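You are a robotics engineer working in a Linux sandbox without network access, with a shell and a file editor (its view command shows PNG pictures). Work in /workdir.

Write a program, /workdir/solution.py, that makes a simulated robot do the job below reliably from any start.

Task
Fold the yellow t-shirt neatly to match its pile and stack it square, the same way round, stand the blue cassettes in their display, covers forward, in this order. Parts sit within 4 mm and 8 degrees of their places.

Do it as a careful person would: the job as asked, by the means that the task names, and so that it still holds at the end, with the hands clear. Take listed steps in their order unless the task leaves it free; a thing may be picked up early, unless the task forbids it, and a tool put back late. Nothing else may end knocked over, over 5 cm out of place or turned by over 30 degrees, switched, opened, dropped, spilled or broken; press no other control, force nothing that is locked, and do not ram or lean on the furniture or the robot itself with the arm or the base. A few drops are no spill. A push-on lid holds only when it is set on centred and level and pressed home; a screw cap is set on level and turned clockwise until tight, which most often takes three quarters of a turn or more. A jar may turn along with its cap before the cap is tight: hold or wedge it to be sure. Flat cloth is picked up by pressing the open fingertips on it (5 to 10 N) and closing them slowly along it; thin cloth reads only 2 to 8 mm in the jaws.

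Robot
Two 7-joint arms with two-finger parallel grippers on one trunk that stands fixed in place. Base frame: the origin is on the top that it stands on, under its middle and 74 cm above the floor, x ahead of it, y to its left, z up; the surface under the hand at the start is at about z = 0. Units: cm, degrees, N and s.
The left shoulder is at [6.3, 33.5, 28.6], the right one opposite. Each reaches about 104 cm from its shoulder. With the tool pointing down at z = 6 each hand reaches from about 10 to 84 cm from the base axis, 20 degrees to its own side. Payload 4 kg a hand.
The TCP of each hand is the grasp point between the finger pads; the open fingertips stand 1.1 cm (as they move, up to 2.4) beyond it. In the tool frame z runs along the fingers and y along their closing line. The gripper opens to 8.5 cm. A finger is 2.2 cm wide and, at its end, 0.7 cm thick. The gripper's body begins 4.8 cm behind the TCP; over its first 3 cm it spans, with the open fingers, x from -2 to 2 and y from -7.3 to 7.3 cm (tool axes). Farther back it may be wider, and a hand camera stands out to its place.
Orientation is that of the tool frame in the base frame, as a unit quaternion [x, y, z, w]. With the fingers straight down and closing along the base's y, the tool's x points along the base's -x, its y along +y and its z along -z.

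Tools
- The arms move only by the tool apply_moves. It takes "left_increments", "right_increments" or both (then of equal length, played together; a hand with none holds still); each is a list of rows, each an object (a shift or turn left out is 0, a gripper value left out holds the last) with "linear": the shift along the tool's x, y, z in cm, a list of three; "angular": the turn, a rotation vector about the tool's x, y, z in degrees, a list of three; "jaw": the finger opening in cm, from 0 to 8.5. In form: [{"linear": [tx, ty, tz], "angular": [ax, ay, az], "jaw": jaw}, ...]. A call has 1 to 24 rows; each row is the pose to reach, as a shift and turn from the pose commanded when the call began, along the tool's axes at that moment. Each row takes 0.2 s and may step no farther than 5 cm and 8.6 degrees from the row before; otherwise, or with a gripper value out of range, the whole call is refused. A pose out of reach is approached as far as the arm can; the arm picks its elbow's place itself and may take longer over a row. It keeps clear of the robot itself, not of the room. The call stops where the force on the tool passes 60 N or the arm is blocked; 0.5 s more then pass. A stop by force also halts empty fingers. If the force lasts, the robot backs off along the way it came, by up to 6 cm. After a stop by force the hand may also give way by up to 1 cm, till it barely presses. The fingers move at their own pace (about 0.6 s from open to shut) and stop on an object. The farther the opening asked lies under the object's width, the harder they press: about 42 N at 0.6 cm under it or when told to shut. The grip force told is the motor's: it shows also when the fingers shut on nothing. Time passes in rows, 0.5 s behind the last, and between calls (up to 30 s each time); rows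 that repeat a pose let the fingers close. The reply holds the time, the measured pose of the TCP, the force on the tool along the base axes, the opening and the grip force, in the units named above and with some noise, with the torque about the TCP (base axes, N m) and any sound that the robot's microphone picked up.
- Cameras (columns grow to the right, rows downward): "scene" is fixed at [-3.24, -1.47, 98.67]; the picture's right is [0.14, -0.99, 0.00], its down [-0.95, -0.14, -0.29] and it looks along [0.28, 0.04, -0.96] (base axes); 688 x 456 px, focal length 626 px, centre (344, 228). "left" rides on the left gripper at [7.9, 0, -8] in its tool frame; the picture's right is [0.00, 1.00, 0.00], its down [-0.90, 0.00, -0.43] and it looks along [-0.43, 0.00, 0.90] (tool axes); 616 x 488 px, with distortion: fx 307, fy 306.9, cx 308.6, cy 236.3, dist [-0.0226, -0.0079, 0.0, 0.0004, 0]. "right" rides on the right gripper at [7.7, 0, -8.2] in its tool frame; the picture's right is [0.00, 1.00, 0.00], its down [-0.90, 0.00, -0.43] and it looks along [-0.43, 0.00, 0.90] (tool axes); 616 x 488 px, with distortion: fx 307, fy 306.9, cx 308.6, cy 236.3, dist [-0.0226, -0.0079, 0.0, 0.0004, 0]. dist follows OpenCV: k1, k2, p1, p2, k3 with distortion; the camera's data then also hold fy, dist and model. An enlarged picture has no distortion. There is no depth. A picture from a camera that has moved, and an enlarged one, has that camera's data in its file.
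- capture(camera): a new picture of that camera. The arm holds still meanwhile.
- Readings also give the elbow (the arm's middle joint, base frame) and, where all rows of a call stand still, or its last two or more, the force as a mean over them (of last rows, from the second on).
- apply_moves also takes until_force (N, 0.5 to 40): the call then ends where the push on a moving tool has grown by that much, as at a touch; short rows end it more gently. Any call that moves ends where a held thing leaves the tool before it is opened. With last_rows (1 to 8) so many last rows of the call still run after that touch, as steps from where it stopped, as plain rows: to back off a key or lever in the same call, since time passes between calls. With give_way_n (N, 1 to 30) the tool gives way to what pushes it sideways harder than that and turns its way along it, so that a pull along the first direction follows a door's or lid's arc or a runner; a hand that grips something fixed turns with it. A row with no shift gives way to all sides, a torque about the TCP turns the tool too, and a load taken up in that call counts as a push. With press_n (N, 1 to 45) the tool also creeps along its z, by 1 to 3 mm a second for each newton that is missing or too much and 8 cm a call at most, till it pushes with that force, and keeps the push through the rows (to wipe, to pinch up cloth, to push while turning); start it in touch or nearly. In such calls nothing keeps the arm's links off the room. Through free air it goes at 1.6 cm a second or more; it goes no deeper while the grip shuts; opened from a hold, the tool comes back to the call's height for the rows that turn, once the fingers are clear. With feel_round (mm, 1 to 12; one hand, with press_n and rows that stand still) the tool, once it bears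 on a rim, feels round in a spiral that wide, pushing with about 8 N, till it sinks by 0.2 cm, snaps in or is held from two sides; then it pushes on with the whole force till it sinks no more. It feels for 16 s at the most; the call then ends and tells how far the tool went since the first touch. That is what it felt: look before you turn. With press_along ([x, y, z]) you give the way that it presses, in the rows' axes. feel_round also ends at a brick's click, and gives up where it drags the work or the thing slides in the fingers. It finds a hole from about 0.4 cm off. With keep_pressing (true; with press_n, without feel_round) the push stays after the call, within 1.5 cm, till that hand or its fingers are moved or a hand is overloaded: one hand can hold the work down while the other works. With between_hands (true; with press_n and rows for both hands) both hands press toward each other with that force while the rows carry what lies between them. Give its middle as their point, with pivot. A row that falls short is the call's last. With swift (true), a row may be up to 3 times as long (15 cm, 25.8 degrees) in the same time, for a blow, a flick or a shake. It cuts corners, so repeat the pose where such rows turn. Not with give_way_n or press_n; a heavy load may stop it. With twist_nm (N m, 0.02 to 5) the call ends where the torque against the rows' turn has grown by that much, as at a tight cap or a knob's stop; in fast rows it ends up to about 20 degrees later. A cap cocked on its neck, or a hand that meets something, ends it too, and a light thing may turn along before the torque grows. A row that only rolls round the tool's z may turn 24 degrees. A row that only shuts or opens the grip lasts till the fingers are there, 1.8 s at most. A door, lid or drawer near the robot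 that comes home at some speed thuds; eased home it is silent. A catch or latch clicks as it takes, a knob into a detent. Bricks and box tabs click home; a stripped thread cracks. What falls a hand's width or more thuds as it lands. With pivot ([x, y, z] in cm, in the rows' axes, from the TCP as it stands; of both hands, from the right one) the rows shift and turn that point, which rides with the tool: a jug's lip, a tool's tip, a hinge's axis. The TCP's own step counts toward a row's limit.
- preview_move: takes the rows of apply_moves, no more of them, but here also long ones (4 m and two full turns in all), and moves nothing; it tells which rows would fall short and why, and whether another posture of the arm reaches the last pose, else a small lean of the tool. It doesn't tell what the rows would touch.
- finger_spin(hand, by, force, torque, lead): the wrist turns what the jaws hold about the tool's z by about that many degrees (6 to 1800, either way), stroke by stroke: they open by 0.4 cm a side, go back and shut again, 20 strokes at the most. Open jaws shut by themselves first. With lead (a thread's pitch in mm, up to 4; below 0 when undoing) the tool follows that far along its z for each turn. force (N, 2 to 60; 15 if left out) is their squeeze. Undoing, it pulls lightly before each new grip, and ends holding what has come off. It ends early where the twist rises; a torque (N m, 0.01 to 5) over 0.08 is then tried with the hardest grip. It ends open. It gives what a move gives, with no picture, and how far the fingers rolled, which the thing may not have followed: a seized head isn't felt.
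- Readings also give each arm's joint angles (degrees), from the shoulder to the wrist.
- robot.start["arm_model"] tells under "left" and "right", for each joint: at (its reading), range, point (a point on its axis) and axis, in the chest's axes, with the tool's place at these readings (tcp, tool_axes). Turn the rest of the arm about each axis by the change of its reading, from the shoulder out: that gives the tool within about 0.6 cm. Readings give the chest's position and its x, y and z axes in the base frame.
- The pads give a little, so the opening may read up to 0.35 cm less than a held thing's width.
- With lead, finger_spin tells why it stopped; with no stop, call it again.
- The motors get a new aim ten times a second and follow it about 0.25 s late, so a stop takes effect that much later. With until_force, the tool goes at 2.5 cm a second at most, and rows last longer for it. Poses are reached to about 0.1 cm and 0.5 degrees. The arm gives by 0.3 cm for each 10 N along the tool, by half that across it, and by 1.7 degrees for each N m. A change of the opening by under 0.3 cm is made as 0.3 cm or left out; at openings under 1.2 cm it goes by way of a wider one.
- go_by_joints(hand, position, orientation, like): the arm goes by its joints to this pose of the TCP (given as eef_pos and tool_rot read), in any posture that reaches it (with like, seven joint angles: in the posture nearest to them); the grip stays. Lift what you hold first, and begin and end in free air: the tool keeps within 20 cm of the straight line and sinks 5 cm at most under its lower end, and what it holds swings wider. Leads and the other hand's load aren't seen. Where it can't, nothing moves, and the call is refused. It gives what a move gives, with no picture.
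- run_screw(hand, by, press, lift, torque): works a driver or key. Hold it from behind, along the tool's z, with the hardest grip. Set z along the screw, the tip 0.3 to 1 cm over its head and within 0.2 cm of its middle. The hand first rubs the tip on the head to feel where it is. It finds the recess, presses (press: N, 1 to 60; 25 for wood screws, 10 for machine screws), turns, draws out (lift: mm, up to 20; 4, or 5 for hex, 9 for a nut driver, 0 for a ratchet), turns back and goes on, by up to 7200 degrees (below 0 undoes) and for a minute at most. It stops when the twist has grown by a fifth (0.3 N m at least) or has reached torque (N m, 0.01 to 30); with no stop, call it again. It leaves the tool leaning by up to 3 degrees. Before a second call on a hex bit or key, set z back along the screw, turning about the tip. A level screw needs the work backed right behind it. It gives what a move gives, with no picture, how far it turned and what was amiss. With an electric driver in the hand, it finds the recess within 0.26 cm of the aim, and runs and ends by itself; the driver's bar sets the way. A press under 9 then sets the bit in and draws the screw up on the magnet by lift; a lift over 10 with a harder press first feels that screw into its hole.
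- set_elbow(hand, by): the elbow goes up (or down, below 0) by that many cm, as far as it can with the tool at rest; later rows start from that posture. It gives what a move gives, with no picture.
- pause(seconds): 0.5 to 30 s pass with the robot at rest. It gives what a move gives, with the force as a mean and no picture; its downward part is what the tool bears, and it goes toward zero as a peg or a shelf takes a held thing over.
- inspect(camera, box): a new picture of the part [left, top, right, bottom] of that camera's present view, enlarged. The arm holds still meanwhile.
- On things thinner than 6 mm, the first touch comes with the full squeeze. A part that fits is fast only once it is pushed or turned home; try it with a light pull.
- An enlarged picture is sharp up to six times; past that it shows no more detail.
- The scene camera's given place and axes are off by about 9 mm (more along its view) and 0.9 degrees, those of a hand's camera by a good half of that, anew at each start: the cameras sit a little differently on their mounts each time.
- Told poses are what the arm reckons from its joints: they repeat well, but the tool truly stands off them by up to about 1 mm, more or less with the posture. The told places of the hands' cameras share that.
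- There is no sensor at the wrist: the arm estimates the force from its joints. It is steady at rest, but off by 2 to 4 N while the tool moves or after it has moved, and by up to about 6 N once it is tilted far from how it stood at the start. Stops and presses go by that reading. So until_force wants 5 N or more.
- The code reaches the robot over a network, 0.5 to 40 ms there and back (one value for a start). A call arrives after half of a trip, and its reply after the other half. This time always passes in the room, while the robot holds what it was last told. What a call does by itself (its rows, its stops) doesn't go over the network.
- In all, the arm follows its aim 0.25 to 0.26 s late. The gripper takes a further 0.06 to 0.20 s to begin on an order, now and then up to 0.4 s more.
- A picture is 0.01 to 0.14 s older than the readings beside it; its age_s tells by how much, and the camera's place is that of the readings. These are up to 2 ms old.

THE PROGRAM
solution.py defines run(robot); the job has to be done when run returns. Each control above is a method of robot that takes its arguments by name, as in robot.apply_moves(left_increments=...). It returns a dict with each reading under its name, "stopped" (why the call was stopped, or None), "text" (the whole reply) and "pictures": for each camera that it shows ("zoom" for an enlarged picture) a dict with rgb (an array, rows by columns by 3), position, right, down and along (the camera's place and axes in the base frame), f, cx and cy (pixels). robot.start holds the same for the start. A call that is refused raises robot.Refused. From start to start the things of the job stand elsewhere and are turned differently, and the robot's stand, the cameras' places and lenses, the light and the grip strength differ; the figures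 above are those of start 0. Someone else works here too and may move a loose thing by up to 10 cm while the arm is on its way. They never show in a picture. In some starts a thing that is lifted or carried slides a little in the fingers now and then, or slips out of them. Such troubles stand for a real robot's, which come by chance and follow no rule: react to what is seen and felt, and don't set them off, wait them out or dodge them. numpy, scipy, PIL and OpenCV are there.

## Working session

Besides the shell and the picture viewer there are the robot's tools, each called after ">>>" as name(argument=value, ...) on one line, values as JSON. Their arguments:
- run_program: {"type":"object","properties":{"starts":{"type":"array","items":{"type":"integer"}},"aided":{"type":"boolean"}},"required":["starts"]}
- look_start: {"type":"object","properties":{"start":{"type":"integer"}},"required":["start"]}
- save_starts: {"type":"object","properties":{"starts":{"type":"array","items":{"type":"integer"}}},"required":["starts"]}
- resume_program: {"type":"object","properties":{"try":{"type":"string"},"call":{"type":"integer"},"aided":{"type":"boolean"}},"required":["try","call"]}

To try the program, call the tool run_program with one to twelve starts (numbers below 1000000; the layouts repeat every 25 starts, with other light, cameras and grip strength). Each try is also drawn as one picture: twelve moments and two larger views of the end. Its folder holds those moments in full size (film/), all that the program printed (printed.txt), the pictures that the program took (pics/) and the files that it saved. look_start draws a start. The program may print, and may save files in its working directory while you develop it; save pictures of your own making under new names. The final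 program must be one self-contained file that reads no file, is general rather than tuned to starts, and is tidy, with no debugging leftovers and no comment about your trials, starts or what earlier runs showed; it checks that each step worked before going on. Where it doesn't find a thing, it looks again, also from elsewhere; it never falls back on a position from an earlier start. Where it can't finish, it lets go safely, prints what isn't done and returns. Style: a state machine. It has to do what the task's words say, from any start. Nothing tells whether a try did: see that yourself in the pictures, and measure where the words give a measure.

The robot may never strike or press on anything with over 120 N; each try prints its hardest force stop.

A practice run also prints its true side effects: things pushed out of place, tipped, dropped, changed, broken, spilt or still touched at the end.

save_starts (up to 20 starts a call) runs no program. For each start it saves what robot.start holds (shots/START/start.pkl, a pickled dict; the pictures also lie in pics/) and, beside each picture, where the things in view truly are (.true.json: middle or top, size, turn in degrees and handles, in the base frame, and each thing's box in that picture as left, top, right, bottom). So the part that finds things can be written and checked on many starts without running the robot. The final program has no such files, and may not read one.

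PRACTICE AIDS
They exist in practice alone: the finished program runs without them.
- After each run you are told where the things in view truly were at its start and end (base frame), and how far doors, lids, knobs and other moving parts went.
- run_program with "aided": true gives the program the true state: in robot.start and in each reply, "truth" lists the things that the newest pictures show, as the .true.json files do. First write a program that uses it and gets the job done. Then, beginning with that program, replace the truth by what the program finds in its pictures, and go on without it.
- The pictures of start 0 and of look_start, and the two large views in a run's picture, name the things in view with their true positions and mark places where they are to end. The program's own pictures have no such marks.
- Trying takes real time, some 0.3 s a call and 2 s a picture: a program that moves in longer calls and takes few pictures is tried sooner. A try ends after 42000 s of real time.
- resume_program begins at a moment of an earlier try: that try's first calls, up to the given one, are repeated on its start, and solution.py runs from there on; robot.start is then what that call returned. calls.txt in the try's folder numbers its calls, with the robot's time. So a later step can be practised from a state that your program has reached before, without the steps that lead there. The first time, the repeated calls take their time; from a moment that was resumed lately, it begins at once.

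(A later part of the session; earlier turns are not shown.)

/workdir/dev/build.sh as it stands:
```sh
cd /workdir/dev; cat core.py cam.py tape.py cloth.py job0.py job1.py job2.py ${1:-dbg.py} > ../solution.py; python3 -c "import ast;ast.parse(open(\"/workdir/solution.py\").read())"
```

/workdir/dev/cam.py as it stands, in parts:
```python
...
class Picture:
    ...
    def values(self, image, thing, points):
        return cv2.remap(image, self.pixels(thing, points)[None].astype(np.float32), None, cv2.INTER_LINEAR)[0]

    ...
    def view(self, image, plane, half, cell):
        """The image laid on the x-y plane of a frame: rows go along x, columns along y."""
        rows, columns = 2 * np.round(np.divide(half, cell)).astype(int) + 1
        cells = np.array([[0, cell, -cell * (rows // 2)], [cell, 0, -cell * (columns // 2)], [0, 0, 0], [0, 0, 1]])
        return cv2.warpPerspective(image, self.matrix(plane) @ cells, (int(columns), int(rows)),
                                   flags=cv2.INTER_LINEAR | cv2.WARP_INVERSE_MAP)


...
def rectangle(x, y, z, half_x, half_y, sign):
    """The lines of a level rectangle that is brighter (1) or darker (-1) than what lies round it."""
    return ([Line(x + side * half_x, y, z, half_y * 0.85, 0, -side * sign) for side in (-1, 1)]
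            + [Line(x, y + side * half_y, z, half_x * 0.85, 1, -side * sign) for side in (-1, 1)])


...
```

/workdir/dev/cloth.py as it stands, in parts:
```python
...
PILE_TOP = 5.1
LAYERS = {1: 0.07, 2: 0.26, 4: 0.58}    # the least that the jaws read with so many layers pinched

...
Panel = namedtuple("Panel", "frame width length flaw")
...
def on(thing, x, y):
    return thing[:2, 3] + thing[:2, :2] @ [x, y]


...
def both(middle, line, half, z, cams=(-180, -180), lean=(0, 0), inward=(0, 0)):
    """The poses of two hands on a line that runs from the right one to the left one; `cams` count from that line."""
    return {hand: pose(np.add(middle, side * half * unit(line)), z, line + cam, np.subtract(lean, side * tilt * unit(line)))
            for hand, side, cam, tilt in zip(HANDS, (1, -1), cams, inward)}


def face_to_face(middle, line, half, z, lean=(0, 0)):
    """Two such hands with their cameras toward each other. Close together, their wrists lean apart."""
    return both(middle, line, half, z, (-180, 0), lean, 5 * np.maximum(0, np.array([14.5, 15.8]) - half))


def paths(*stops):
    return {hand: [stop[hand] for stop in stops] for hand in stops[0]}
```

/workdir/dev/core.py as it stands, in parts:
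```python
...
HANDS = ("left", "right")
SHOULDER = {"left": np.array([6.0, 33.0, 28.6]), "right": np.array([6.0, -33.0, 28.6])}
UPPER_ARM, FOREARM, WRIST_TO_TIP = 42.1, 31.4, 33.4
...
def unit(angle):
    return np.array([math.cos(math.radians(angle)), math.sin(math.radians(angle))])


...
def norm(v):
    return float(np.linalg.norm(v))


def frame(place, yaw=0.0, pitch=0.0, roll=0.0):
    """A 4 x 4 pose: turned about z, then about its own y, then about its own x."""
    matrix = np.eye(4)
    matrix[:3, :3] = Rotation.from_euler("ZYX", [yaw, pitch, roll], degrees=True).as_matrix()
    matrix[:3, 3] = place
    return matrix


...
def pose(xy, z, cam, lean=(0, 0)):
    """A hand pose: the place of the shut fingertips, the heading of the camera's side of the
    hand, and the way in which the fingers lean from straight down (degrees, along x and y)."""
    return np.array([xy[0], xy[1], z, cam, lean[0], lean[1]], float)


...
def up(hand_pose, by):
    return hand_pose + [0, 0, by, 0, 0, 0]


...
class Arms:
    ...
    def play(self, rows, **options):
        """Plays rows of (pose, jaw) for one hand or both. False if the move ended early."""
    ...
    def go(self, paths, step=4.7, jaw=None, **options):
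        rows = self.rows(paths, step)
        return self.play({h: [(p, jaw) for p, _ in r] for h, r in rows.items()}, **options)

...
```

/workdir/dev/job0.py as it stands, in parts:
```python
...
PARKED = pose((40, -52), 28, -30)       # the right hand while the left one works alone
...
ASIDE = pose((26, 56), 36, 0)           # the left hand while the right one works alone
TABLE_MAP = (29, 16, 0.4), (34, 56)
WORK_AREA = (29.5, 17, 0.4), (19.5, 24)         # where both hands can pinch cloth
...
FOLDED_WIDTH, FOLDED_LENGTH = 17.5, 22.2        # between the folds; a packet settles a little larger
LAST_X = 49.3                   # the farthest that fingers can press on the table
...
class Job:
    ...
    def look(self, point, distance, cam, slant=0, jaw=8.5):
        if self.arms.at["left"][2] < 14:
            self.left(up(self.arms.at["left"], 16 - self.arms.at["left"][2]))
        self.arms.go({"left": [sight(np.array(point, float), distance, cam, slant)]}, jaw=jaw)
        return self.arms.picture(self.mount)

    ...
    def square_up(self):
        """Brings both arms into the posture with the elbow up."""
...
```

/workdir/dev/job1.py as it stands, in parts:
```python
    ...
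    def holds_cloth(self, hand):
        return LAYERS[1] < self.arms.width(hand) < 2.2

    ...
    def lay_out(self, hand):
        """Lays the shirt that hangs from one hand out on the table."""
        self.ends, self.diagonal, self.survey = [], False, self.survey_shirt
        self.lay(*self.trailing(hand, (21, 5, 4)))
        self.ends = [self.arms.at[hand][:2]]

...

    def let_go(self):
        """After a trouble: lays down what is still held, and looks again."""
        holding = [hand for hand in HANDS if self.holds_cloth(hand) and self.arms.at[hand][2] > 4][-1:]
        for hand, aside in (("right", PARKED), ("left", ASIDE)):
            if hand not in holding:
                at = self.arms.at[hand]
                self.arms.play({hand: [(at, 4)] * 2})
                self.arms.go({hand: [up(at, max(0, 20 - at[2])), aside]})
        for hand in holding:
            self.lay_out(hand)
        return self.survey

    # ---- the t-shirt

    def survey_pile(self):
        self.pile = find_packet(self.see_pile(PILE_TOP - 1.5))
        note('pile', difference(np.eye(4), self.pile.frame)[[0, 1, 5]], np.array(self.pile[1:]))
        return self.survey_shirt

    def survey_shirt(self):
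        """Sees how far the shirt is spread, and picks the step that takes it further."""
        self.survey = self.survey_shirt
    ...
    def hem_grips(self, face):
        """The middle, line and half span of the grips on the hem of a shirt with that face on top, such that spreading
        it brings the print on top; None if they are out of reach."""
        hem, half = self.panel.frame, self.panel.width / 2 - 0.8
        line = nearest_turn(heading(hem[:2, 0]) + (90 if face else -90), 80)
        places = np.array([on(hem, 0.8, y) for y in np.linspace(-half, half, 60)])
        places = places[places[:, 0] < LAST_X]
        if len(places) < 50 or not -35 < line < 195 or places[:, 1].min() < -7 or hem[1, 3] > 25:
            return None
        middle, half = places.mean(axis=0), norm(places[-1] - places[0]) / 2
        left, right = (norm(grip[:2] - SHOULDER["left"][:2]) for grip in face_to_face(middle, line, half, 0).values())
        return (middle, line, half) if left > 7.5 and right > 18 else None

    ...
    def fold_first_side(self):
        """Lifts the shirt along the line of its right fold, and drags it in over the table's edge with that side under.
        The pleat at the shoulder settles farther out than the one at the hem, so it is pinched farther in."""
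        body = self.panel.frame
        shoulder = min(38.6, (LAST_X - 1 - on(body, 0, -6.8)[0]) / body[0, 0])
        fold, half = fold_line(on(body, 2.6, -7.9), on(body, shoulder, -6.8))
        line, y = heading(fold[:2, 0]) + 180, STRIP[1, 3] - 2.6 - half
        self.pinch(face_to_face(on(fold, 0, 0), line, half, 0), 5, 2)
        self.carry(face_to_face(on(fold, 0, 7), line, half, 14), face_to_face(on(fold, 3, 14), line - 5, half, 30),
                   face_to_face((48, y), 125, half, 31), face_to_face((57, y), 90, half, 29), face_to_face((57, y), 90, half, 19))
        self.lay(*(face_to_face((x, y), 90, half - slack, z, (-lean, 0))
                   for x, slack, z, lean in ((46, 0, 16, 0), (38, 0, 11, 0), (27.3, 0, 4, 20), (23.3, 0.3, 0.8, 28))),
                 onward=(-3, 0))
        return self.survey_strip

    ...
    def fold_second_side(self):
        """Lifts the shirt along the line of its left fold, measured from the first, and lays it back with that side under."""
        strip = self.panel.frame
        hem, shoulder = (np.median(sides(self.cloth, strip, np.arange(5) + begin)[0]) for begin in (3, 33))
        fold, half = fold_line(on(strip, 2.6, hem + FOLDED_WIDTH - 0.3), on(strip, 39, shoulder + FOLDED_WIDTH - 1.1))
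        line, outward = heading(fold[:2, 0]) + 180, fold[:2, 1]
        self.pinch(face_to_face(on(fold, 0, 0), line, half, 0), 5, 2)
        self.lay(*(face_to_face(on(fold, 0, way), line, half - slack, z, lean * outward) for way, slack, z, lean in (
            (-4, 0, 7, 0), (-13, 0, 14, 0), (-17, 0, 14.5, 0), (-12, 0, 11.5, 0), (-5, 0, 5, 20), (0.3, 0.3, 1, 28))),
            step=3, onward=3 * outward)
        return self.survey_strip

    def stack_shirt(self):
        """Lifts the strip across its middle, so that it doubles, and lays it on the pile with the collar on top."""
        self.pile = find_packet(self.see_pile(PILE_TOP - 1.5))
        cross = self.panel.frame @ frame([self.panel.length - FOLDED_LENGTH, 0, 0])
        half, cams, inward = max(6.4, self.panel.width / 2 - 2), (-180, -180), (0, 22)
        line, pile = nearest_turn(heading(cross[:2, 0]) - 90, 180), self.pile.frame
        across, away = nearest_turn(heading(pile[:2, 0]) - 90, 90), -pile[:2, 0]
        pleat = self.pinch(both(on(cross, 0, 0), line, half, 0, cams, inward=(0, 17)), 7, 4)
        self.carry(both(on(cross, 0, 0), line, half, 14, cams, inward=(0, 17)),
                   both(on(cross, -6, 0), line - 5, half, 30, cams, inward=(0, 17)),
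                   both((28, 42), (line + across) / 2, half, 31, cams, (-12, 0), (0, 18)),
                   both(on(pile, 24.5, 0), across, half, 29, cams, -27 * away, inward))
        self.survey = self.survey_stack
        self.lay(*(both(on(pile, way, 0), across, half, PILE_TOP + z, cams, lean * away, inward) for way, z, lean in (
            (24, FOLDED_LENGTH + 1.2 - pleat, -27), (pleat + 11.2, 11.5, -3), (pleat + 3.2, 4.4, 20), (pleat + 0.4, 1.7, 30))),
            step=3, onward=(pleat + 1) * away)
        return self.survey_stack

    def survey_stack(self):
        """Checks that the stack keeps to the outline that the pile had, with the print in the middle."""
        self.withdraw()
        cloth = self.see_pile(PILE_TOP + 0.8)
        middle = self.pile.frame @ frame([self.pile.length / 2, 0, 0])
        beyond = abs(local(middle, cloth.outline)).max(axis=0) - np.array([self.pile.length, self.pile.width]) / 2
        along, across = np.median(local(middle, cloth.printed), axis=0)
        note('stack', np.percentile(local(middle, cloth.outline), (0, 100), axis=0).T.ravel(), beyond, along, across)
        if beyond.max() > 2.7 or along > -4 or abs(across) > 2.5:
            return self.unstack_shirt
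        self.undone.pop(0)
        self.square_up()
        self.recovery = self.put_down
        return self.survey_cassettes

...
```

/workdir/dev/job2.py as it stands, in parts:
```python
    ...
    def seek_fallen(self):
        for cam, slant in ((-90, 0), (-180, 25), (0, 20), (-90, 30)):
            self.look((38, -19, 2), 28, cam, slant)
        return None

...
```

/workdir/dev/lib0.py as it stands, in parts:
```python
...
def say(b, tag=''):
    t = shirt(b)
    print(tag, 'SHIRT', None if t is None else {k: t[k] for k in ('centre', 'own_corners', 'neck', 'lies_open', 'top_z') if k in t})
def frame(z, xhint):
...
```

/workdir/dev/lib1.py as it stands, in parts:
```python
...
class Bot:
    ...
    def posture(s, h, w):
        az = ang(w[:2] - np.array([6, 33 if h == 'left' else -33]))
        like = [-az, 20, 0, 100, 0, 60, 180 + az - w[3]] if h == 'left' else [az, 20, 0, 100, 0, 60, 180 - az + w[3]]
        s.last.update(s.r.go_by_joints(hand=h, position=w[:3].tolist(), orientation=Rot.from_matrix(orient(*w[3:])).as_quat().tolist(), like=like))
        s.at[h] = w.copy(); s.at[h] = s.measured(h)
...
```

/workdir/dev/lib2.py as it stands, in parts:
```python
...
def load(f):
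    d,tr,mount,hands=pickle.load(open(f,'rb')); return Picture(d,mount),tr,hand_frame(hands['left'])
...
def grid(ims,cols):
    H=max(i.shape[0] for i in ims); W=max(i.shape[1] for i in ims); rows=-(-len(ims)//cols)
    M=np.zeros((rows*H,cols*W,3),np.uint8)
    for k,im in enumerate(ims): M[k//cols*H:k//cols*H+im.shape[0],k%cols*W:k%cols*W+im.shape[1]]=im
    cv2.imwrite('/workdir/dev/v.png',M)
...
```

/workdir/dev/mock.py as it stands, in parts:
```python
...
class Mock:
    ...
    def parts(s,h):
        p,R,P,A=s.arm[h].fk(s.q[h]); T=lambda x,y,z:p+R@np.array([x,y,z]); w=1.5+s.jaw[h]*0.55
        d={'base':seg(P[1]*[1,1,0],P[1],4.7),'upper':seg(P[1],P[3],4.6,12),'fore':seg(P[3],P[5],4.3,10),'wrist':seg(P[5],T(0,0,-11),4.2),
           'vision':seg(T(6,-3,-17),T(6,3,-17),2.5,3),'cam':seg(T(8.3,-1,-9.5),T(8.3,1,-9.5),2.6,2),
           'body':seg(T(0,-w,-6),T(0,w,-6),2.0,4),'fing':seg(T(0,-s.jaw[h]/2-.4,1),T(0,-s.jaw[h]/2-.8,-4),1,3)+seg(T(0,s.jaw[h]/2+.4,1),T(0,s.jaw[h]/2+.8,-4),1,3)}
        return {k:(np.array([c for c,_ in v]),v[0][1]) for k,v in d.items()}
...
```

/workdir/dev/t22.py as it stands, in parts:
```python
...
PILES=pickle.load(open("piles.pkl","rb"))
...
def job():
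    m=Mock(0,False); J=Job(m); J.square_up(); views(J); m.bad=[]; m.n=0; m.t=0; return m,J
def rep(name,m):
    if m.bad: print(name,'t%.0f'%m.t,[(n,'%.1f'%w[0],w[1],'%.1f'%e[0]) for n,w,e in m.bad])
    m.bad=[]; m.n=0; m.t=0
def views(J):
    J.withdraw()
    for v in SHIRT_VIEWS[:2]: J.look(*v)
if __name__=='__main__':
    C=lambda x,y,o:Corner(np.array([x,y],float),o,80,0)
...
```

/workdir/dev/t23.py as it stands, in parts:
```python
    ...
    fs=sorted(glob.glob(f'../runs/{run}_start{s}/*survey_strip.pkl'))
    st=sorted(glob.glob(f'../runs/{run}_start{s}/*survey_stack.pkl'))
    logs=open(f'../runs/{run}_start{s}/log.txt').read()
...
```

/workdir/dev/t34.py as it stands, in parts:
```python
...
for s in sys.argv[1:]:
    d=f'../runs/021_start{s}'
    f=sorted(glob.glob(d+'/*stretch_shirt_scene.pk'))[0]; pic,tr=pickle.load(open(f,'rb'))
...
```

View /workdir/dev/v.png

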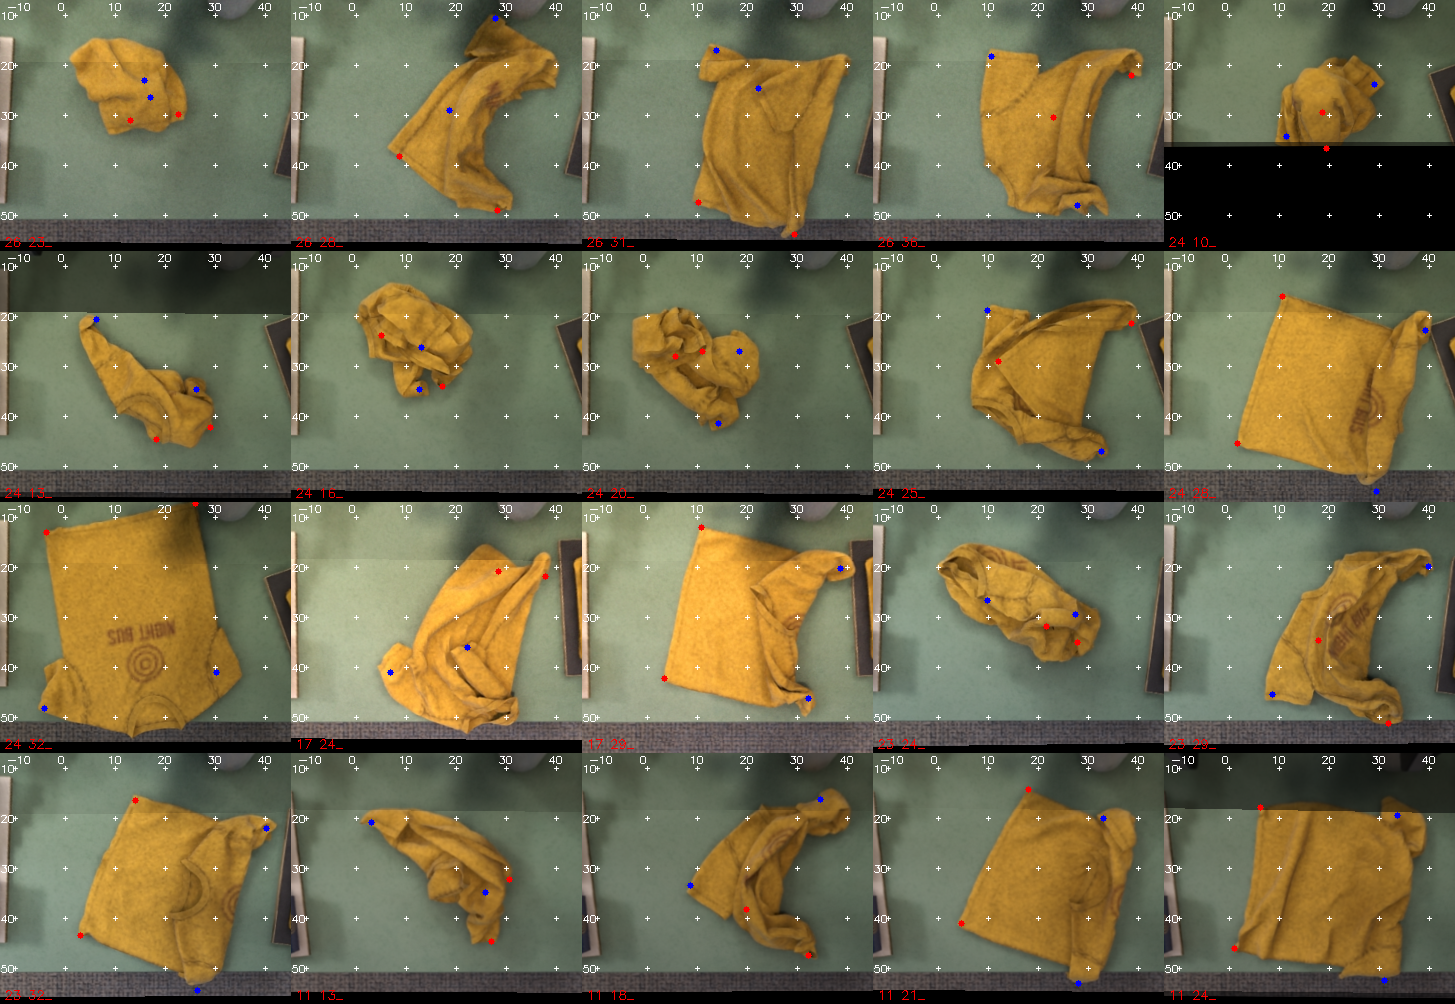

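```bash
cd /workdir/dev; cat > t35.py <<'E'
from lib2 import *
ims=[]
for a in sys.argv[1:]:
    d='../runs/'+a.replace(':','_start'); st=sorted(glob.glob(d+'/*survey_stack.pkl'))
    if not st: continue
    p,tr,h=load(st[-1]); P=[t for t in tr if 'folded' in t['name'] and t['centre'][2]>3]; c=[t for t in tr if 'kids' in t['name']][0]
    F=frame([*P[0]['centre'][:2],6.5],P[0]['yaw']-90); b=np.ascontiguousarray(p.view(p.rgb,F,(14,12),0.08)[:,:,::-1])
    px=lambda x,y:(int(round(150+y/0.08)),int(round(175+x/0.08)))
    cv2.rectangle(b,px(-11.45,-9.45),px(11.45,9.45),(255,0,0)); cv2.putText(b,f"{a} top {c['top_z']} z {c['centre'][2]}",(3,12),0,0.45,(255,255,255)); ims.append(b)
    print(a,c['top_z'],c['centre'][2],c.get('lies_open'))
print([ (t['name'],t['centre'][2],t.get('size')) for t in tr if 'folded' in t['name']])
grid(ims,4)
E
python3 t35.py 021:7 021:13 021:27 021:28 021:15 021:25 021:24
```

```text
021:7 8.6 6.3 0.28
021:13 8.7 6.3 0.27
021:27 8.8 6.5 0.26
021:28 8.9 6.3 0.28
021:15 8.5 6.4 0.27
021:25 8.7 6.3 0.28
021:24 8.5 6.4 0.28
[('folded yellow t-shirt', 4.0, [18.9, 22.9, 2.1]), ('folded yellow t-shirt', 1.9, [18.9, 22.9, 2.1])]
```

View /workdir/dev/v.png

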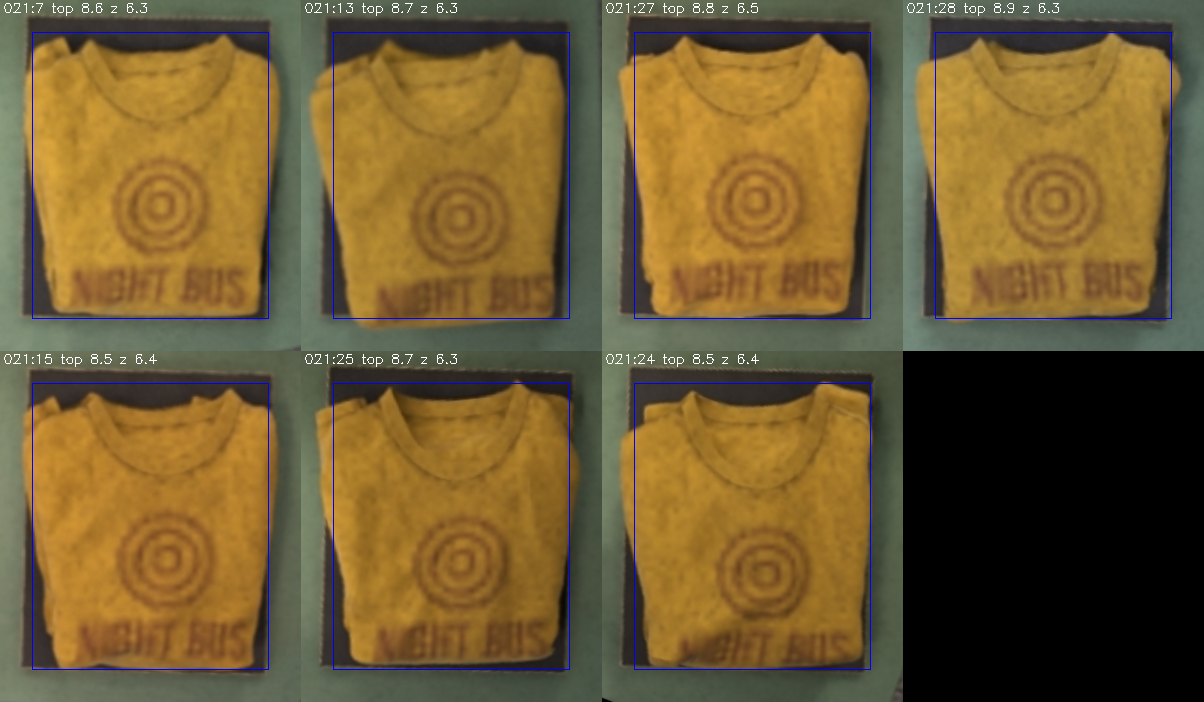

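```bash
cd /workdir/dev; cp job1.py job1_021.py; cp job2.py job2_021.py; cp tape.py tape_021.py; cp cloth.py cloth_021.py; cp job0.py job0_021.py
python3 - <<'E'
import re
p='job1.py'; s=open(p).read()
old=s[s.index("    def let_go(self):"):s.index("    # ---- the t-shirt")]
new='''    def let_go(self):
        """After a trouble: takes each hand to its own side, lays down what is still held, and looks again."""
        self.recovery, at = self.let_fall, self.arms.at
        holding = [hand for hand in HANDS if self.holds_cloth(hand) and at[hand][2] > 4]
        holding = holding[:1] if at["right"][1] > 25 else holding[-1:]
        self.arms.play({hand: [(at[hand], None if hand in holding else 4)] * 2 for hand in HANDS})
        self.arms.go({hand: [up(at[hand], np.clip(20 - at[hand][2], 0, 10)), HOLDING[hand] if hand in holding else aside]
                      for hand, aside in zip(HANDS, (ASIDE, PARKED))})
        for hand in holding:
            self.lay_out(hand)
        self.recovery = self.let_go
        return self.survey

    def let_fall(self):
        """When the shirt cannot be laid out: opens both hands where they are, and starts from a fresh posture."""
        self.recovery = self.let_go
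        self.arms.play({hand: [(self.arms.at[hand], 4)] * 2 for hand in HANDS})
        self.square_up()
        return self.survey_shirt

'''
s=s.replace(old,new)
s=s.replace('''        places = places[places[:, 0] < LAST_X]
        if len(places) < 50 or''','''        places = places[(places[:, 0] < LAST_X) & (np.linalg.norm(places - SHOULDER["left"][:2], axis=1) > 8)]
        if len(places) < 50 or''')
s=s.replace('''        left, right = (norm(grip[:2] - SHOULDER["left"][:2]) for grip in face_to_face(middle, line, half, 0).values())
        return (middle, line, half) if left > 7.5 and right > 18 else None''','''        return (middle, line, half) if norm(middle - half * unit(line) - SHOULDER["left"][:2]) > 18 else None''')
s=s.replace("on(body, 0, -6.8)[0]","on(body, 0, -7.1)[0]").replace("on(body, 2.6, -7.9), on(body, shoulder, -6.8)","on(body, 2.6, -8.3), on(body, shoulder, -7.1)")
s=s.replace("hem + FOLDED_WIDTH - 0.3), on(strip, 39, shoulder + FOLDED_WIDTH - 1.1)","hem + FOLDED_WIDTH), on(strip, 39, shoulder + FOLDED_WIDTH - 1.3)")
old=s[s.index("        self.survey = self.survey_stack\n"):s.index("    def survey_stack")]
new='''        self.survey = self.survey_stack
        room = on(pile, pleat, half)[0] - 12 * unit(across)[0] - SHOULDER["left"][0] - 15.5     # for the right wrist
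        tilt = np.clip(math.degrees(room / WRIST_TO_TIP), 0, 30)
        self.lay(*(both(on(pile, way, 0), across, half, PILE_TOP + z, cams, lean * away, inward) for way, z, lean in (
            (24, FOLDED_LENGTH + 1.2 - pleat, -27), (pleat + 11.2, 11.5, tilt / 3 - 13), (pleat + 3.2, 4.4, tilt - 10),
            (pleat + 0.4, 1.7, tilt))), step=3, onward=(pleat + 1) * away)
        return self.survey_stack

'''
s=s.replace(old,new)
open(p,'w').write(s)
p='job0.py'; s=open(p).read()
s=s.replace('''TABLE_MAP =''','''HOLDING = {"left": pose((40, 36), 45, -20), "right": pose((42, 8), 45, -35)}        # with the shirt hanging from it
TABLE_MAP =''')
open(p,'w').write(s)
p='cloth.py'; s=open(p).read()
s=s.replace("2: 0.26,","2: 0.3,"); open(p,'w').write(s)
E
cat > t36.py <<'E'
exec(open('t22.py').read().split("if __name__")[0])
for c in sorted(PILES):
    m,J=job(); pile=Panel(frame([*c[:2],0],c[2]+90)@frame([-11.4,0,0]),18.9,22.9,0)
    J.see_pile=lambda h:J.look((*c[:2],h),48,0); find_packet=lambda c:pile
    J.panel=Panel(frame([30.2,37,0],-90),17.5,44.5,0); log=[]; _c=m.clear
    def clear():
        L,R=m.parts('left'),m.parts('right'); P=m.arm['right'].fk(m.q['right'])[2]
        d=min(np.linalg.norm(P[3]+(P[5]-P[3])*k/20-[6.3,33.5,28.6]) for k in range(21)); log.append((d,P[5].round().tolist())); return _c()
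    m.clear=clear; _l=J.lay
    def lay(*a,**k):
        print(c,'tilt',a[-1]['right'][4:].round(),end=' '); _l(*a,**k)
    J.lay=lay; J.stack_shirt(); print('fore-shoulder %.1f'%min(log)[0],min(log)[1],end=' '); rep('',m); print()
E
python3 t36.py | grep .
```

```text
(21, 58, 93, 11) tilt [13. 23.] fore-shoulder 15.6 [21.0, 36.0, 35.0]  t19 [(5, '-0.3', 'L.upper-R.cam', '0.0'), (6, '-0.1', 'L.base-R.cam', '0.0')]
(23, 55, 95, 22) tilt [17. 24.] fore-shoulder 16.7 [22.0, 36.0, 36.0]  t19 [(5, '1.4', 'L.cam-R.wrist', '0.0')]
(23, 57, 104, 18) tilt [17. 27.] fore-shoulder 16.2 [22.0, 36.0, 34.0] 
(23, 58, 101, 19) tilt [17. 26.] fore-shoulder 15.5 [21.0, 36.0, 34.0]  t19 [(5, '1.5', 'L.cam-R.wrist', '0.0')]
(24, 58, 99, 9) tilt [19. 25.] fore-shoulder 15.5 [21.0, 37.0, 34.0]  t19 [(5, '1.4', 'L.cam-R.wrist', '0.0')]
(26, 56, 95, 4) tilt [22. 24.] fore-shoulder 16.0 [22.0, 36.0, 35.0]  t19 [(5, '1.2', 'L.upper-R.vision', '0.0')]
(27, 55, 103, 6) tilt [24. 28.] fore-shoulder 16.6 [23.0, 35.0, 33.0]  t19 [(5, '1.5', 'L.cam-R.wrist', '0.0')]
(28, 53, 94, 17) tilt [25. 24.] fore-shoulder 16.6 [22.0, 34.0, 34.0]  t18 [(5, '1.4', 'L.cam-R.wrist', '0.0')]
(28, 56, 88, 2) tilt [24. 21.] fore-shoulder 15.5 [22.0, 36.0, 34.0]  t19 [(5, '0.4', 'L.upper-R.vision', '0.0'), (6, '1.3', 'L.upper-R.vision', '0.0')]
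(29, 55, 83, 0) tilt [25. 19.] fore-shoulder 15.5 [22.0, 36.0, 35.0]  t19 [(5, '-0.2', 'L.upper-R.vision', '0.0'), (6, '0.6', 'L.upper-R.vision', '0.0')]
(29, 57, 110, 12) tilt [21. 31.] fore-shoulder 19.7 [27.0, 35.0, 32.0] 
(29, 59, 88, 13) tilt [26. 21.] fore-shoulder 13.7 [21.0, 37.0, 32.0]  t19 [(5, '0.7', 'L.upper-R.vision', '0.0')]
(31, 53, 98, 3) tilt [27. 26.] fore-shoulder 18.8 [25.0, 33.0, 33.0]  t18 [(5, '1.4', 'L.cam-R.wrist', '0.0')]
(31, 56, 114, 5) tilt [18. 32.] fore-shoulder 22.9 [30.0, 34.0, 32.0] 
(31, 58, 88, 8) tilt [29. 21.] fore-shoulder 13.7 [21.0, 36.0, 32.0]  t19 [(5, '1.3', 'L.cam-R.wrist', '0.0')]
(32, 56, 77, 1) tilt [28. 16.] fore-shoulder 13.5 [21.0, 36.0, 34.0]  t19 [(5, '0.3', 'L.upper-R.vision', '0.0'), (6, '1.2', 'L.upper-R.vision', '0.0')]
(32, 56, 78, 7) tilt [29. 16.] fore-shoulder 13.6 [21.0, 36.0, 33.0]  t19 [(5, '0.5', 'L.upper-R.vision', '0.0'), (6, '1.4', 'L.upper-R.vision', '0.0')]
(33, 51, 81, 20) tilt [31. 17.] fore-shoulder 15.8 [22.0, 34.0, 34.0]  t19 [(5, '1.2', 'L.cam-R.wrist', '0.0')]
(33, 53, 73, 21) tilt [29. 14.] fore-shoulder 14.4 [22.0, 36.0, 35.0]  t19 [(5, '0.4', 'L.upper-R.vision', '0.0'), (6, '1.1', 'L.upper-R.vision', '0.0')]
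(33, 54, 83, 23) tilt [32. 18.] fore-shoulder 14.9 [22.0, 36.0, 33.0]  t19 [(5, '1.2', 'L.cam-R.wrist', '0.0')]
(33, 56, 82, 16) tilt [31. 18.] fore-shoulder 13.7 [22.0, 36.0, 32.0]  t19 [(5, '1.2', 'L.cam-R.wrist', '0.0')]
(33, 57, 83, 10) tilt [32. 18.] fore-shoulder 13.3 [22.0, 37.0, 32.0]  t19 [(5, '1.2', 'L.cam-R.wrist', '0.0')]
(33, 58, 88, 14) tilt [31. 21.] fore-shoulder 14.6 [23.0, 36.0, 31.0]  t19 [(5, '1.3', 'L.cam-R.wrist', '0.0')]
(34, 57, 93, 15) tilt [29. 24.] fore-shoulder 18.1 [25.0, 36.0, 32.0]  t19 [(5, '1.4', 'L.cam-R.wrist', '0.0')]
```

```bash
cd /workdir/dev; cat > t37.py <<'E'
exec(open('t22.py').read().split("if __name__")[0])
for W,(x,y,yaw,face) in itertools.product((31.3,),((8.8,11.6,10,False),(8,10.7,11,False),(8,10.7,11,True),(10,11,7,False),(33,7,76,True),(33,7,76,False))):
    m,J=job(); J.panel=Panel(frame([x,y,0],yaw),W,0,0); J.face=face
    st=J.spread_shirt if J.hem_grips(face) else J.turn_shirt if J.hem_grips(not face) else None
    if st: st(); views(J)
    print(W,x,y,yaw,face,st and st.__name__,end=' '); rep('',m); print()
for line,mid,half,z,cams,lean in ((165,(30,5),24,32,(-180,-180),0),(92,(58,18),14,22,(-180,0),0),(100,(20,13),14,5,(-180,0),-20),(-10,(33,10),14,22,(-180,0),0),(180,(30,16),6.5,28,(-180,-180),0),(93,(27,58),6.5,8,(-180,-180),12),(77,(39,54),6.5,8,(-180,-180),23),(93,(8,57),6.5,29,(-180,-180),-27),(135,(28,42),6.5,31,(-180,-180),-12)):
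    for lost in HANDS+(None,):
        m,J=job(); J.arms.go(paths(both((32,12),line,15,34,cams),both(mid,line,half,z,cams,(lean,0),inward=(0,20*(half<8)))),jaw=0); m.bad=[]; m.t=0; m.n=0
        J.holds_cloth=lambda h:h!=lost; J.let_go(); views(J); rep(f'let_go {line} {mid} {lost}',m)
E
python3 t37.py | grep .
```

```text
31.3 8.8 11.6 10 False turn_shirt  t22 [(1, '1.1', 'L.vision-R.cam', '0.0'), (2, '1.1', 'L.vision-R.cam', '0.0'), (3, '1.4', 'L.vision-R.cam', '0.0')]
31.3 8 10.7 11 False turn_shirt  t22 [(1, '1.3', 'L.vision-R.cam', '0.0'), (2, '1.3', 'L.vision-R.cam', '0.0')]
31.3 8 10.7 11 True spread_shirt  t22 [(1, '1.3', 'L.vision-R.cam', '0.0'), (2, '1.3', 'L.vision-R.cam', '0.0')]
31.3 10 11 7 False turn_shirt  t22 [(1, '1.3', 'L.vision-R.cam', '0.0'), (2, '1.3', 'L.vision-R.cam', '0.0')]
31.3 33 7 76 True spread_shirt 
31.3 33 7 76 False spread_shirt 
let_go -10 (33, 10) left t20 [(2, '-0.6', 'L.cam-R.cam', '0.0')]
let_go -10 (33, 10) None t20 [(2, '-0.6', 'L.cam-R.cam', '0.0')]
let_go 93 (8, 57) left t17 [(1, '-3.2', 'L.upper-R.vision', '0.0'), (2, '-1.0', 'L.upper-R.vision', '0.0'), (3, '0.8', 'L.upper-R.fore', '0.0'), (6, '0.8', 'L.upper-pole', '0.0')]
let_go 93 (8, 57) right t18 [(1, '-3.2', 'L.upper-R.vision', '0.0'), (2, '-2.1', 'L.upper-R.body', '0.0'), (3, '-6.3', 'L.upper-pole', '0.0'), (4, '-5.8', 'L.upper-pole', '0.0'), (5, '-3.1', 'L.fore-pole', '0.0'), (6, '0.8', 'L.upper-pole', '0.0')]
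let_go 93 (8, 57) None t18 [(1, '-3.2', 'L.upper-R.vision', '0.0'), (2, '-2.1', 'L.upper-R.body', '0.0'), (3, '-6.3', 'L.upper-pole', '0.0'), (4, '-5.8', 'L.upper-pole', '0.0'), (5, '-3.1', 'L.fore-pole', '0.0'), (6, '0.8', 'L.upper-pole', '0.0')]
```

```bash
cd /workdir; for d in runs/012_start14 runs/012_start17 runs/012_start19 runs/013_start17; do ls $d | grep -i 'fallen' | tr '\n' ' '; echo; done; grep -l 'seek_fallen' runs/*/log.txt; grep -c 'left the tool' runs/01[1-5]*/log.txt runs/02*/log.txt | grep -v ':0'; python3 - <<'E'
import json
for t in json.load(open('/workdir/shots/0/pics/000_scene.true.json')) if True else []:
    print(t if not isinstance(t,dict) else {k:v for k,v in t.items()})
E
```

```text
34_seek_fallen.pkl 35_seek_fallen.pkl 36_seek_fallen.pkl 37_seek_fallen.pkl 
runs/013_start17/log.txt
runs/012_start14/log.txt:4
runs/012_start17/log.txt:4
runs/012_start19/log.txt:6
runs/013_start17/log.txt:2
runs/015_start31/log.txt:2
runs/020_start15/log.txt:2
runs/020_start21/log.txt:2
runs/020_start23/log.txt:3
runs/021_start23/log.txt:1
time_s
things
```

```bash
cd /workdir/dev; python3 - <<'E'
import json,pickle,glob,cv2,numpy as np
for t in json.load(open('/workdir/shots/0/pics/000_scene.true.json'))['things']: print({k:v for k,v in t.items() if k not in('box','corners','own_corners')})
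ims=[]
for f in sorted(glob.glob('../runs/013_start17/*seek_fallen.pkl')):
    d,tr,m,h=pickle.load(open(f,'rb')); ims.append(d['rgb'][:330,:,::-1])
for t in tr:
    if 'cass' in t['name']: print(t)
for s in (14,17,19):
    fs=sorted(glob.glob(f'../runs/012_start{s}/*survey*.pkl'),key=lambda f:int(f.split('/')[-1].split('_')[0])); print(len(fs),fs[-1])
    d,tr,m,h=pickle.load(open(fs[-1],'rb')); ims.append(d['rgb'][:330,:,::-1])
ims.append(ims[-1]*0)
cv2.imwrite('v.png',np.vstack([np.hstack(ims[k:k+2]) for k in range(0,8,2)]))
E
```

```text
{'name': 'yellow kids t-shirt', 'centre': [29.3, 20.9, 3.2], 'top_z': 11.1, 'lies_open': 0.2, 'neck': [37.7, 18.7, 0.5]}
{'name': 'stepped cassette stand', 'centre': [24.7, -18.5, 4.4], 'size': [12.8, 16.8, 7.0], 'yaw': 90.0, 'tilt': 0, 'foot_top_z': [0.9, 7.9]}
{'name': 'blue album cassette', 'centre': [41.7, -25.3, 4.4], 'size': [10.9, 1.7, 7.0], 'yaw': 179.0, 'tilt': 0, 'foot_top_z': [0.9, 7.9]}
{'name': 'blue album cassette', 'centre': [41.7, -20.9, 4.4], 'size': [10.9, 1.7, 7.0], 'yaw': -179.0, 'tilt': 0, 'foot_top_z': [0.9, 7.9]}
{'name': 'blue album cassette', 'centre': [41.8, -16.5, 4.4], 'size': [10.9, 1.7, 7.0], 'yaw': 180.0, 'tilt': 0, 'foot_top_z': [0.9, 7.9]}
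{'name': 'blue album cassette', 'centre': [41.8, -12.1, 4.4], 'size': [10.9, 1.7, 7.0], 'yaw': 179.0, 'tilt': 0, 'foot_top_z': [0.9, 7.9]}
{'name': 'white tape board', 'centre': [31.9, -18.6, 0.5], 'size': [18.0, 33.0, 0.9], 'yaw': 90.0, 'tilt': 0, 'foot_top_z': [0.0, 0.9]}
{'name': 'stepped cassette stand', 'centre': [22.3, -20.7, 4.4], 'size': [12.8, 16.8, 7.0], 'yaw': 91.0, 'tilt': 0, 'foot_top_z': [0.9, 7.9]}
{'name': 'blue album cassette', 'centre': [38.8, -24.0, 1.8], 'size': [10.9, 1.7, 7.0], 'yaw': -178.0, 'tilt': 90, 'foot_top_z': [0.9, 2.6]}
{'name': 'blue album cassette', 'centre': [20.1, -20.6, 8.2], 'size': [10.9, 1.7, 7.0], 'yaw': 91.0, 'tilt': 0, 'foot_top_z': [4.7, 11.7]}
{'name': 'blue album cassette', 'centre': [24.4, -20.5, 6.6], 'size': [10.9, 1.7, 7.0], 'yaw': 91.0, 'tilt': 0, 'foot_top_z': [3.1, 10.1]}
{'name': 'blue album cassette', 'centre': [28.5, -20.5, 5.0], 'size': [10.9, 1.7, 7.0], 'yaw': 91.0, 'tilt': 0, 'foot_top_z': [1.5, 8.5]}
24 ../runs/012_start14/137_survey_cassettes.pkl
24 ../runs/012_start17/114_survey_cassettes.pkl
24 ../runs/012_start19/186_survey_cassettes.pkl
```

View /workdir/dev/v.png

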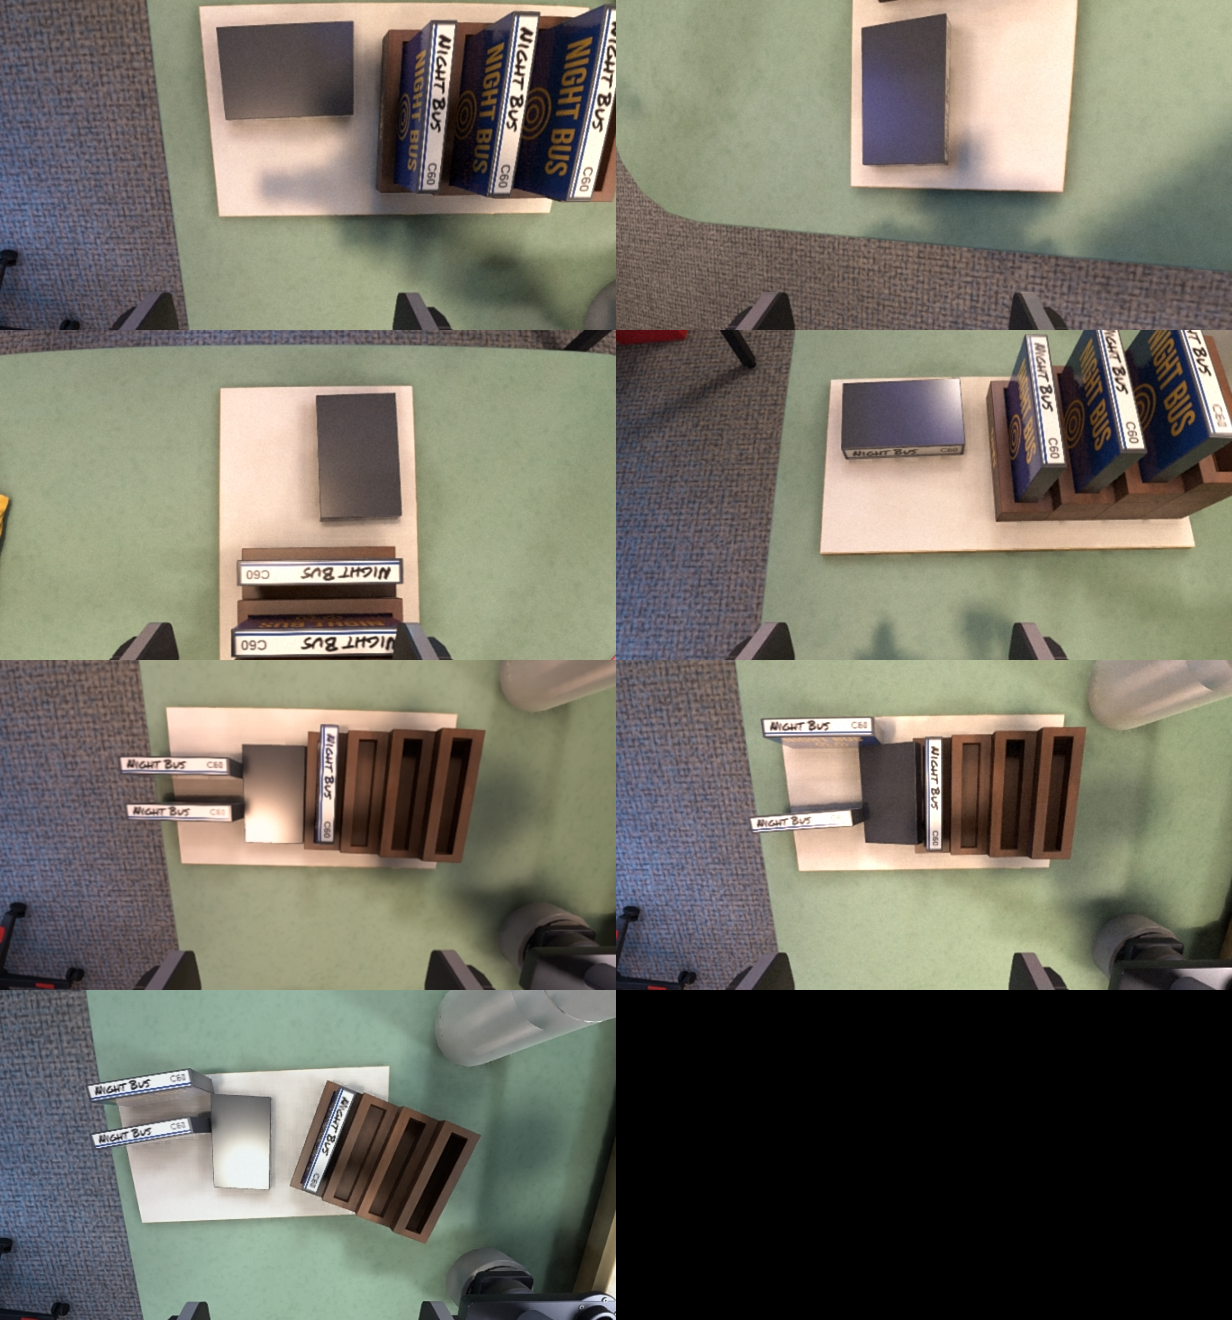

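```bash
cd /workdir; for f in runs/013_start17 runs/015_start31 runs/012_start14 runs/012_start17 runs/012_start19 runs/021_start23 runs/020_start15 runs/020_start21; do echo $f; grep -B2 -m1 'left the tool' $f/log.txt | cut -c1-230; done; grep -l 'left the tool' runs/*/log.txt runs/*/printed.txt | tr '\n' ' '; ls -d runs/01[1-5]* | tr '\n' ' '; grep -A28 -m1 'STATE take_cass' runs/021_start7/log.txt | cut -c1-140
```

```text
runs/013_start17
  . t 112.7 real 572 l [39.5, -27.1, 5.1, 0.1, -0.7, -0.1] w1.72  
STATE insert_cassette
  . t 114.4 real 581 l [35.1, -26.2, 17.3, -14.4, -0.5, -0.1] w1.2 stopped in row 5 (left hand): the held thing left the tool; the commanded pose is now the  EARLY heard: thud
runs/015_start31
  . t 53.9 real 212 l [40.8, -12.1, 5.1, 0.3, 4.1, -0.1] w1.72  
STATE insert_cassette
  . t 55.0 real 218 l [38.8, -13.1, 13.3, -11.6, 4.0, -1.2] w1.2 stopped in row 4 (left hand): the held thing left the tool; the commanded pose is now the  EARLY
runs/012_start14
  . t 94.0 real 382 l [30.7, -19.4, 5.7, -92.1, -0.3, -0.4] w1.72  
STATE insert_cassette
  . t 95.3 real 389 l [26.6, -19.1, 13.2, -92.6, 0.0, 0.3] w1.2 stopped in row 3 (left hand): the held thing left the tool; the commanded pose is now the  EARLY
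runs/012_start17
  . t 56.5 real 199 l [39.4, -13.9, 5.0, -0.7, 0.5, -0.0] w1.72  
STATE insert_cassette
  . t 58.1 real 206 l [34.5, -16.1, 13.2, -30.2, 0.6, -0.0] w1.04 stopped in row 6 (left hand): the held thing left the tool; the commanded pose is now the  EARLY
runs/012_start19
  . t 113.0 real 482 l [30.9, -18.8, 5.6, -89.0, -0.1, -0.2] w1.72  
STATE insert_cassette
  . t 114.3 real 488 l [26.6, -18.8, 13.3, -89.1, -0.4, -0.4] w1.19 stopped in row 3 (left hand): the held thing left the tool; the commanded pose is now the  EARLY
runs/021_start23
STATE stretch_shirt
  . t 212.9 real 5266 l [16.3, 8.6, 31.8, -15.2, -0.1, 0.5] w0.29 e[-1, 34, 70] r [43.7, 1.3, 32.1, -15.3, 0.1, 0.1] w0.44 e[29, -26, 63]  
  . t 220.5 real 5580 l [6.9, 11.1, 31.7, -15.2, -0.1, 0.5] w0.29 e[-11, 37, 67] r [53.1, -1.3, 32.1, -15.2, -0.1, 0.1] w0.0 e[34, -25, 59] stopped in row 9 (right hand): the held thing left the tool; the commanded pose is now the
runs/020_start15
  . t 139.2 real 3034 r [39.5, 8.9, 0.2, -60.2, 0.8, 0.5] w0.35 e[24, -7, 56] l [22.9, 39.7, 0.7, -21.6, -15.5, 6.1] w0.85 e[29, 33, 64]  
STATE stretch_shirt
  . t 141.0 real 3102 l [19.9, 32.3, 17.3, -20.2, -11.1, 4.9] w0.0 e[3, 34, 71] r [43.6, -0.2, 18.2, -30.1, -0.3, -0.4] w0.35 e[23, -19, 65] stopped in row 6 (left hand): the held thing left the tool; the commanded pose is now the
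runs/020_start21
STATE stretch_shirt
  . t 81.2 real 1163 l [12.0, 9.8, 31.6, -15.2, -0.0, -0.0] w0.41 e[5, 40, 70] r [47.9, 0.3, 31.9, -15.3, -0.1, -0.5] w0.41 e[27, -23, 64]  
  . t 85.1 real 1271 l [3.7, 12.1, 31.9, -15.2, 0.2, -0.0] w0.0 e[5, 43, 69] r [56.3, -2.0, 31.9, -15.3, 0.2, -0.4] w0.41 e[32, -21, 59] stopped in row 18 (left hand): the held thing left the tool; the commanded pose is now the EA
runs/012_start14/log.txt runs/012_start17/log.txt runs/012_start19/log.txt runs/013_start17/log.txt runs/015_start31/log.txt runs/017_start2/log.txt runs/017_start4/log.txt runs/017_start5/log.txt runs/020_start15/log.txt runs/020_start21/log.txt runs/020_start23/log.txt runs/021_start23/log.txt runs/011_start6/printed.txt runs/011_start7/printed.txt runs/012_start14/printed.txt runs/012_start17/printed.txt runs/012_start19/printed.txt runs/013_start17/printed.txt runs/015_start31/printed.txt runs/017_start2/printed.txt runs/017_start5/printed.txt runs/020_start15/printed.txt runs/020_start23/printed.txt runs/011_start0 runs/011_start1 runs/011_start10 runs/011_start11 runs/011_start2 runs/011_start3 runs/011_start4 runs/011_start5 runs/011_start6 runs/011_start7 runs/011_start8 runs/011_start9 runs/012_start12 runs/012_start13 runs/012_start14 runs/012_start15 runs/012_start16 runs/012_start17 runs/012_start18 runs/012_start19 runs/012_start20 runs/012_start21 runs/012_start22 runs/012_start23 runs/013_start14 runs/013_start15 runs/013_start16 runs/013_start17 runs/013_start19 runs/013_start21 runs/013_start22 runs/013_start24 runs/014_start24 runs/015_start16 runs/015_start21 runs/015_start22 runs/015_start24 runs/015_start31 runs/015_start32 runs/015_start33 runs/015_start48 STATE take_cassette
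  . t 230.7 real 5187 l [36.8, -11.5, 11.8, 6.8, 7.9, 1.0] w3.37 e[18, 10, 62]  
  pic 25_take_cassette
spine 1.0 [ 0.36  0.11 -0.39 -0.    3.57 -0.09]
  . t 231.7 real 5192 l [37.7, -11.2, 9.0, 6.7, 4.2, 0.4] w3.37 e[21, 10, 60]  
  . t 233.8 real 5199 l [38.0, -11.2, 5.2, 6.8, 4.3, 0.6] w3.37 e[22, 8, 59]  
  . t 235.2 real 5205 l [38.0, -11.2, 5.2, 6.7, 4.3, 0.6] w1.68 e[22, 8, 59]  
STATE insert_cassette
  . t 238.3 real 5221 l [23.9, -19.6, 13.3, -82.2, 0.9, -7.7] w1.68 e[21, 12, 62]  
  pic 26_insert_cassette
spine 1.0 [-0.01 -0.01 -0.06 -0.   -2.98  0.18]
held [-0.04 -0.01 -1.26  0.01  4.96  0.18]
stand 1.0 [-0.02  0.03  0.    0.    0.   -0.13]
empty 1.0
  . t 239.5 real 5229 l [28.2, -19.1, 9.0, -82.3, 0.6, -4.9] w1.68 e[23, 10, 59]  
  pic 27_insert_cassette
spine 1.0 [-0.03 -0.01  0.5  -0.   -0.03  0.13]
held [-0.07 -0.01 -1.25  0.01  4.93  0.13]
  . t 240.4 real 5236 l [28.5, -18.9, 9.0, -82.3, 1.6, -11.9] w1.68 e[24, 13, 61]  
  . t 244.6 real 5261 l [28.2, -19.2, 6.7, -82.5, 0.6, -4.8] w1.68 e[25, 9, 58]  
  . t 245.8 real 5268 l [28.2, -19.3, 6.3, -82.5, 0.6, -4.9] w1.68 e[25, 9, 58] stopped in row 3 (left hand): the force on the tool changed 
  pic 28_insert_cassette
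spine 1.0 [ 0.03 -0.01  0.49 -0.    0.2   0.22]
held [-0.04 -0.01 -1.26  0.01  5.13  0.22]
down [ 0.17 -0.11  0.08 -0.08  0.19 -0.16]
  . t 247.1 real 5275 l [28.2, -19.3, 6.3, -82.5, 0.6, -4.9] w2.84 e[25, 9, 58]  
  . t 248.0 real 5279 l [28.1, -18.8, 11.3, -82.5, 0.6, -4.9] w2.84 e[24, 11, 60]  
STATE survey_cassettes
  . t 248.7 real 5281 l [28.2, -18.7, 16.0, -82.5, 0.7, -5.0] w2.84 e[23, 13, 61]  
```

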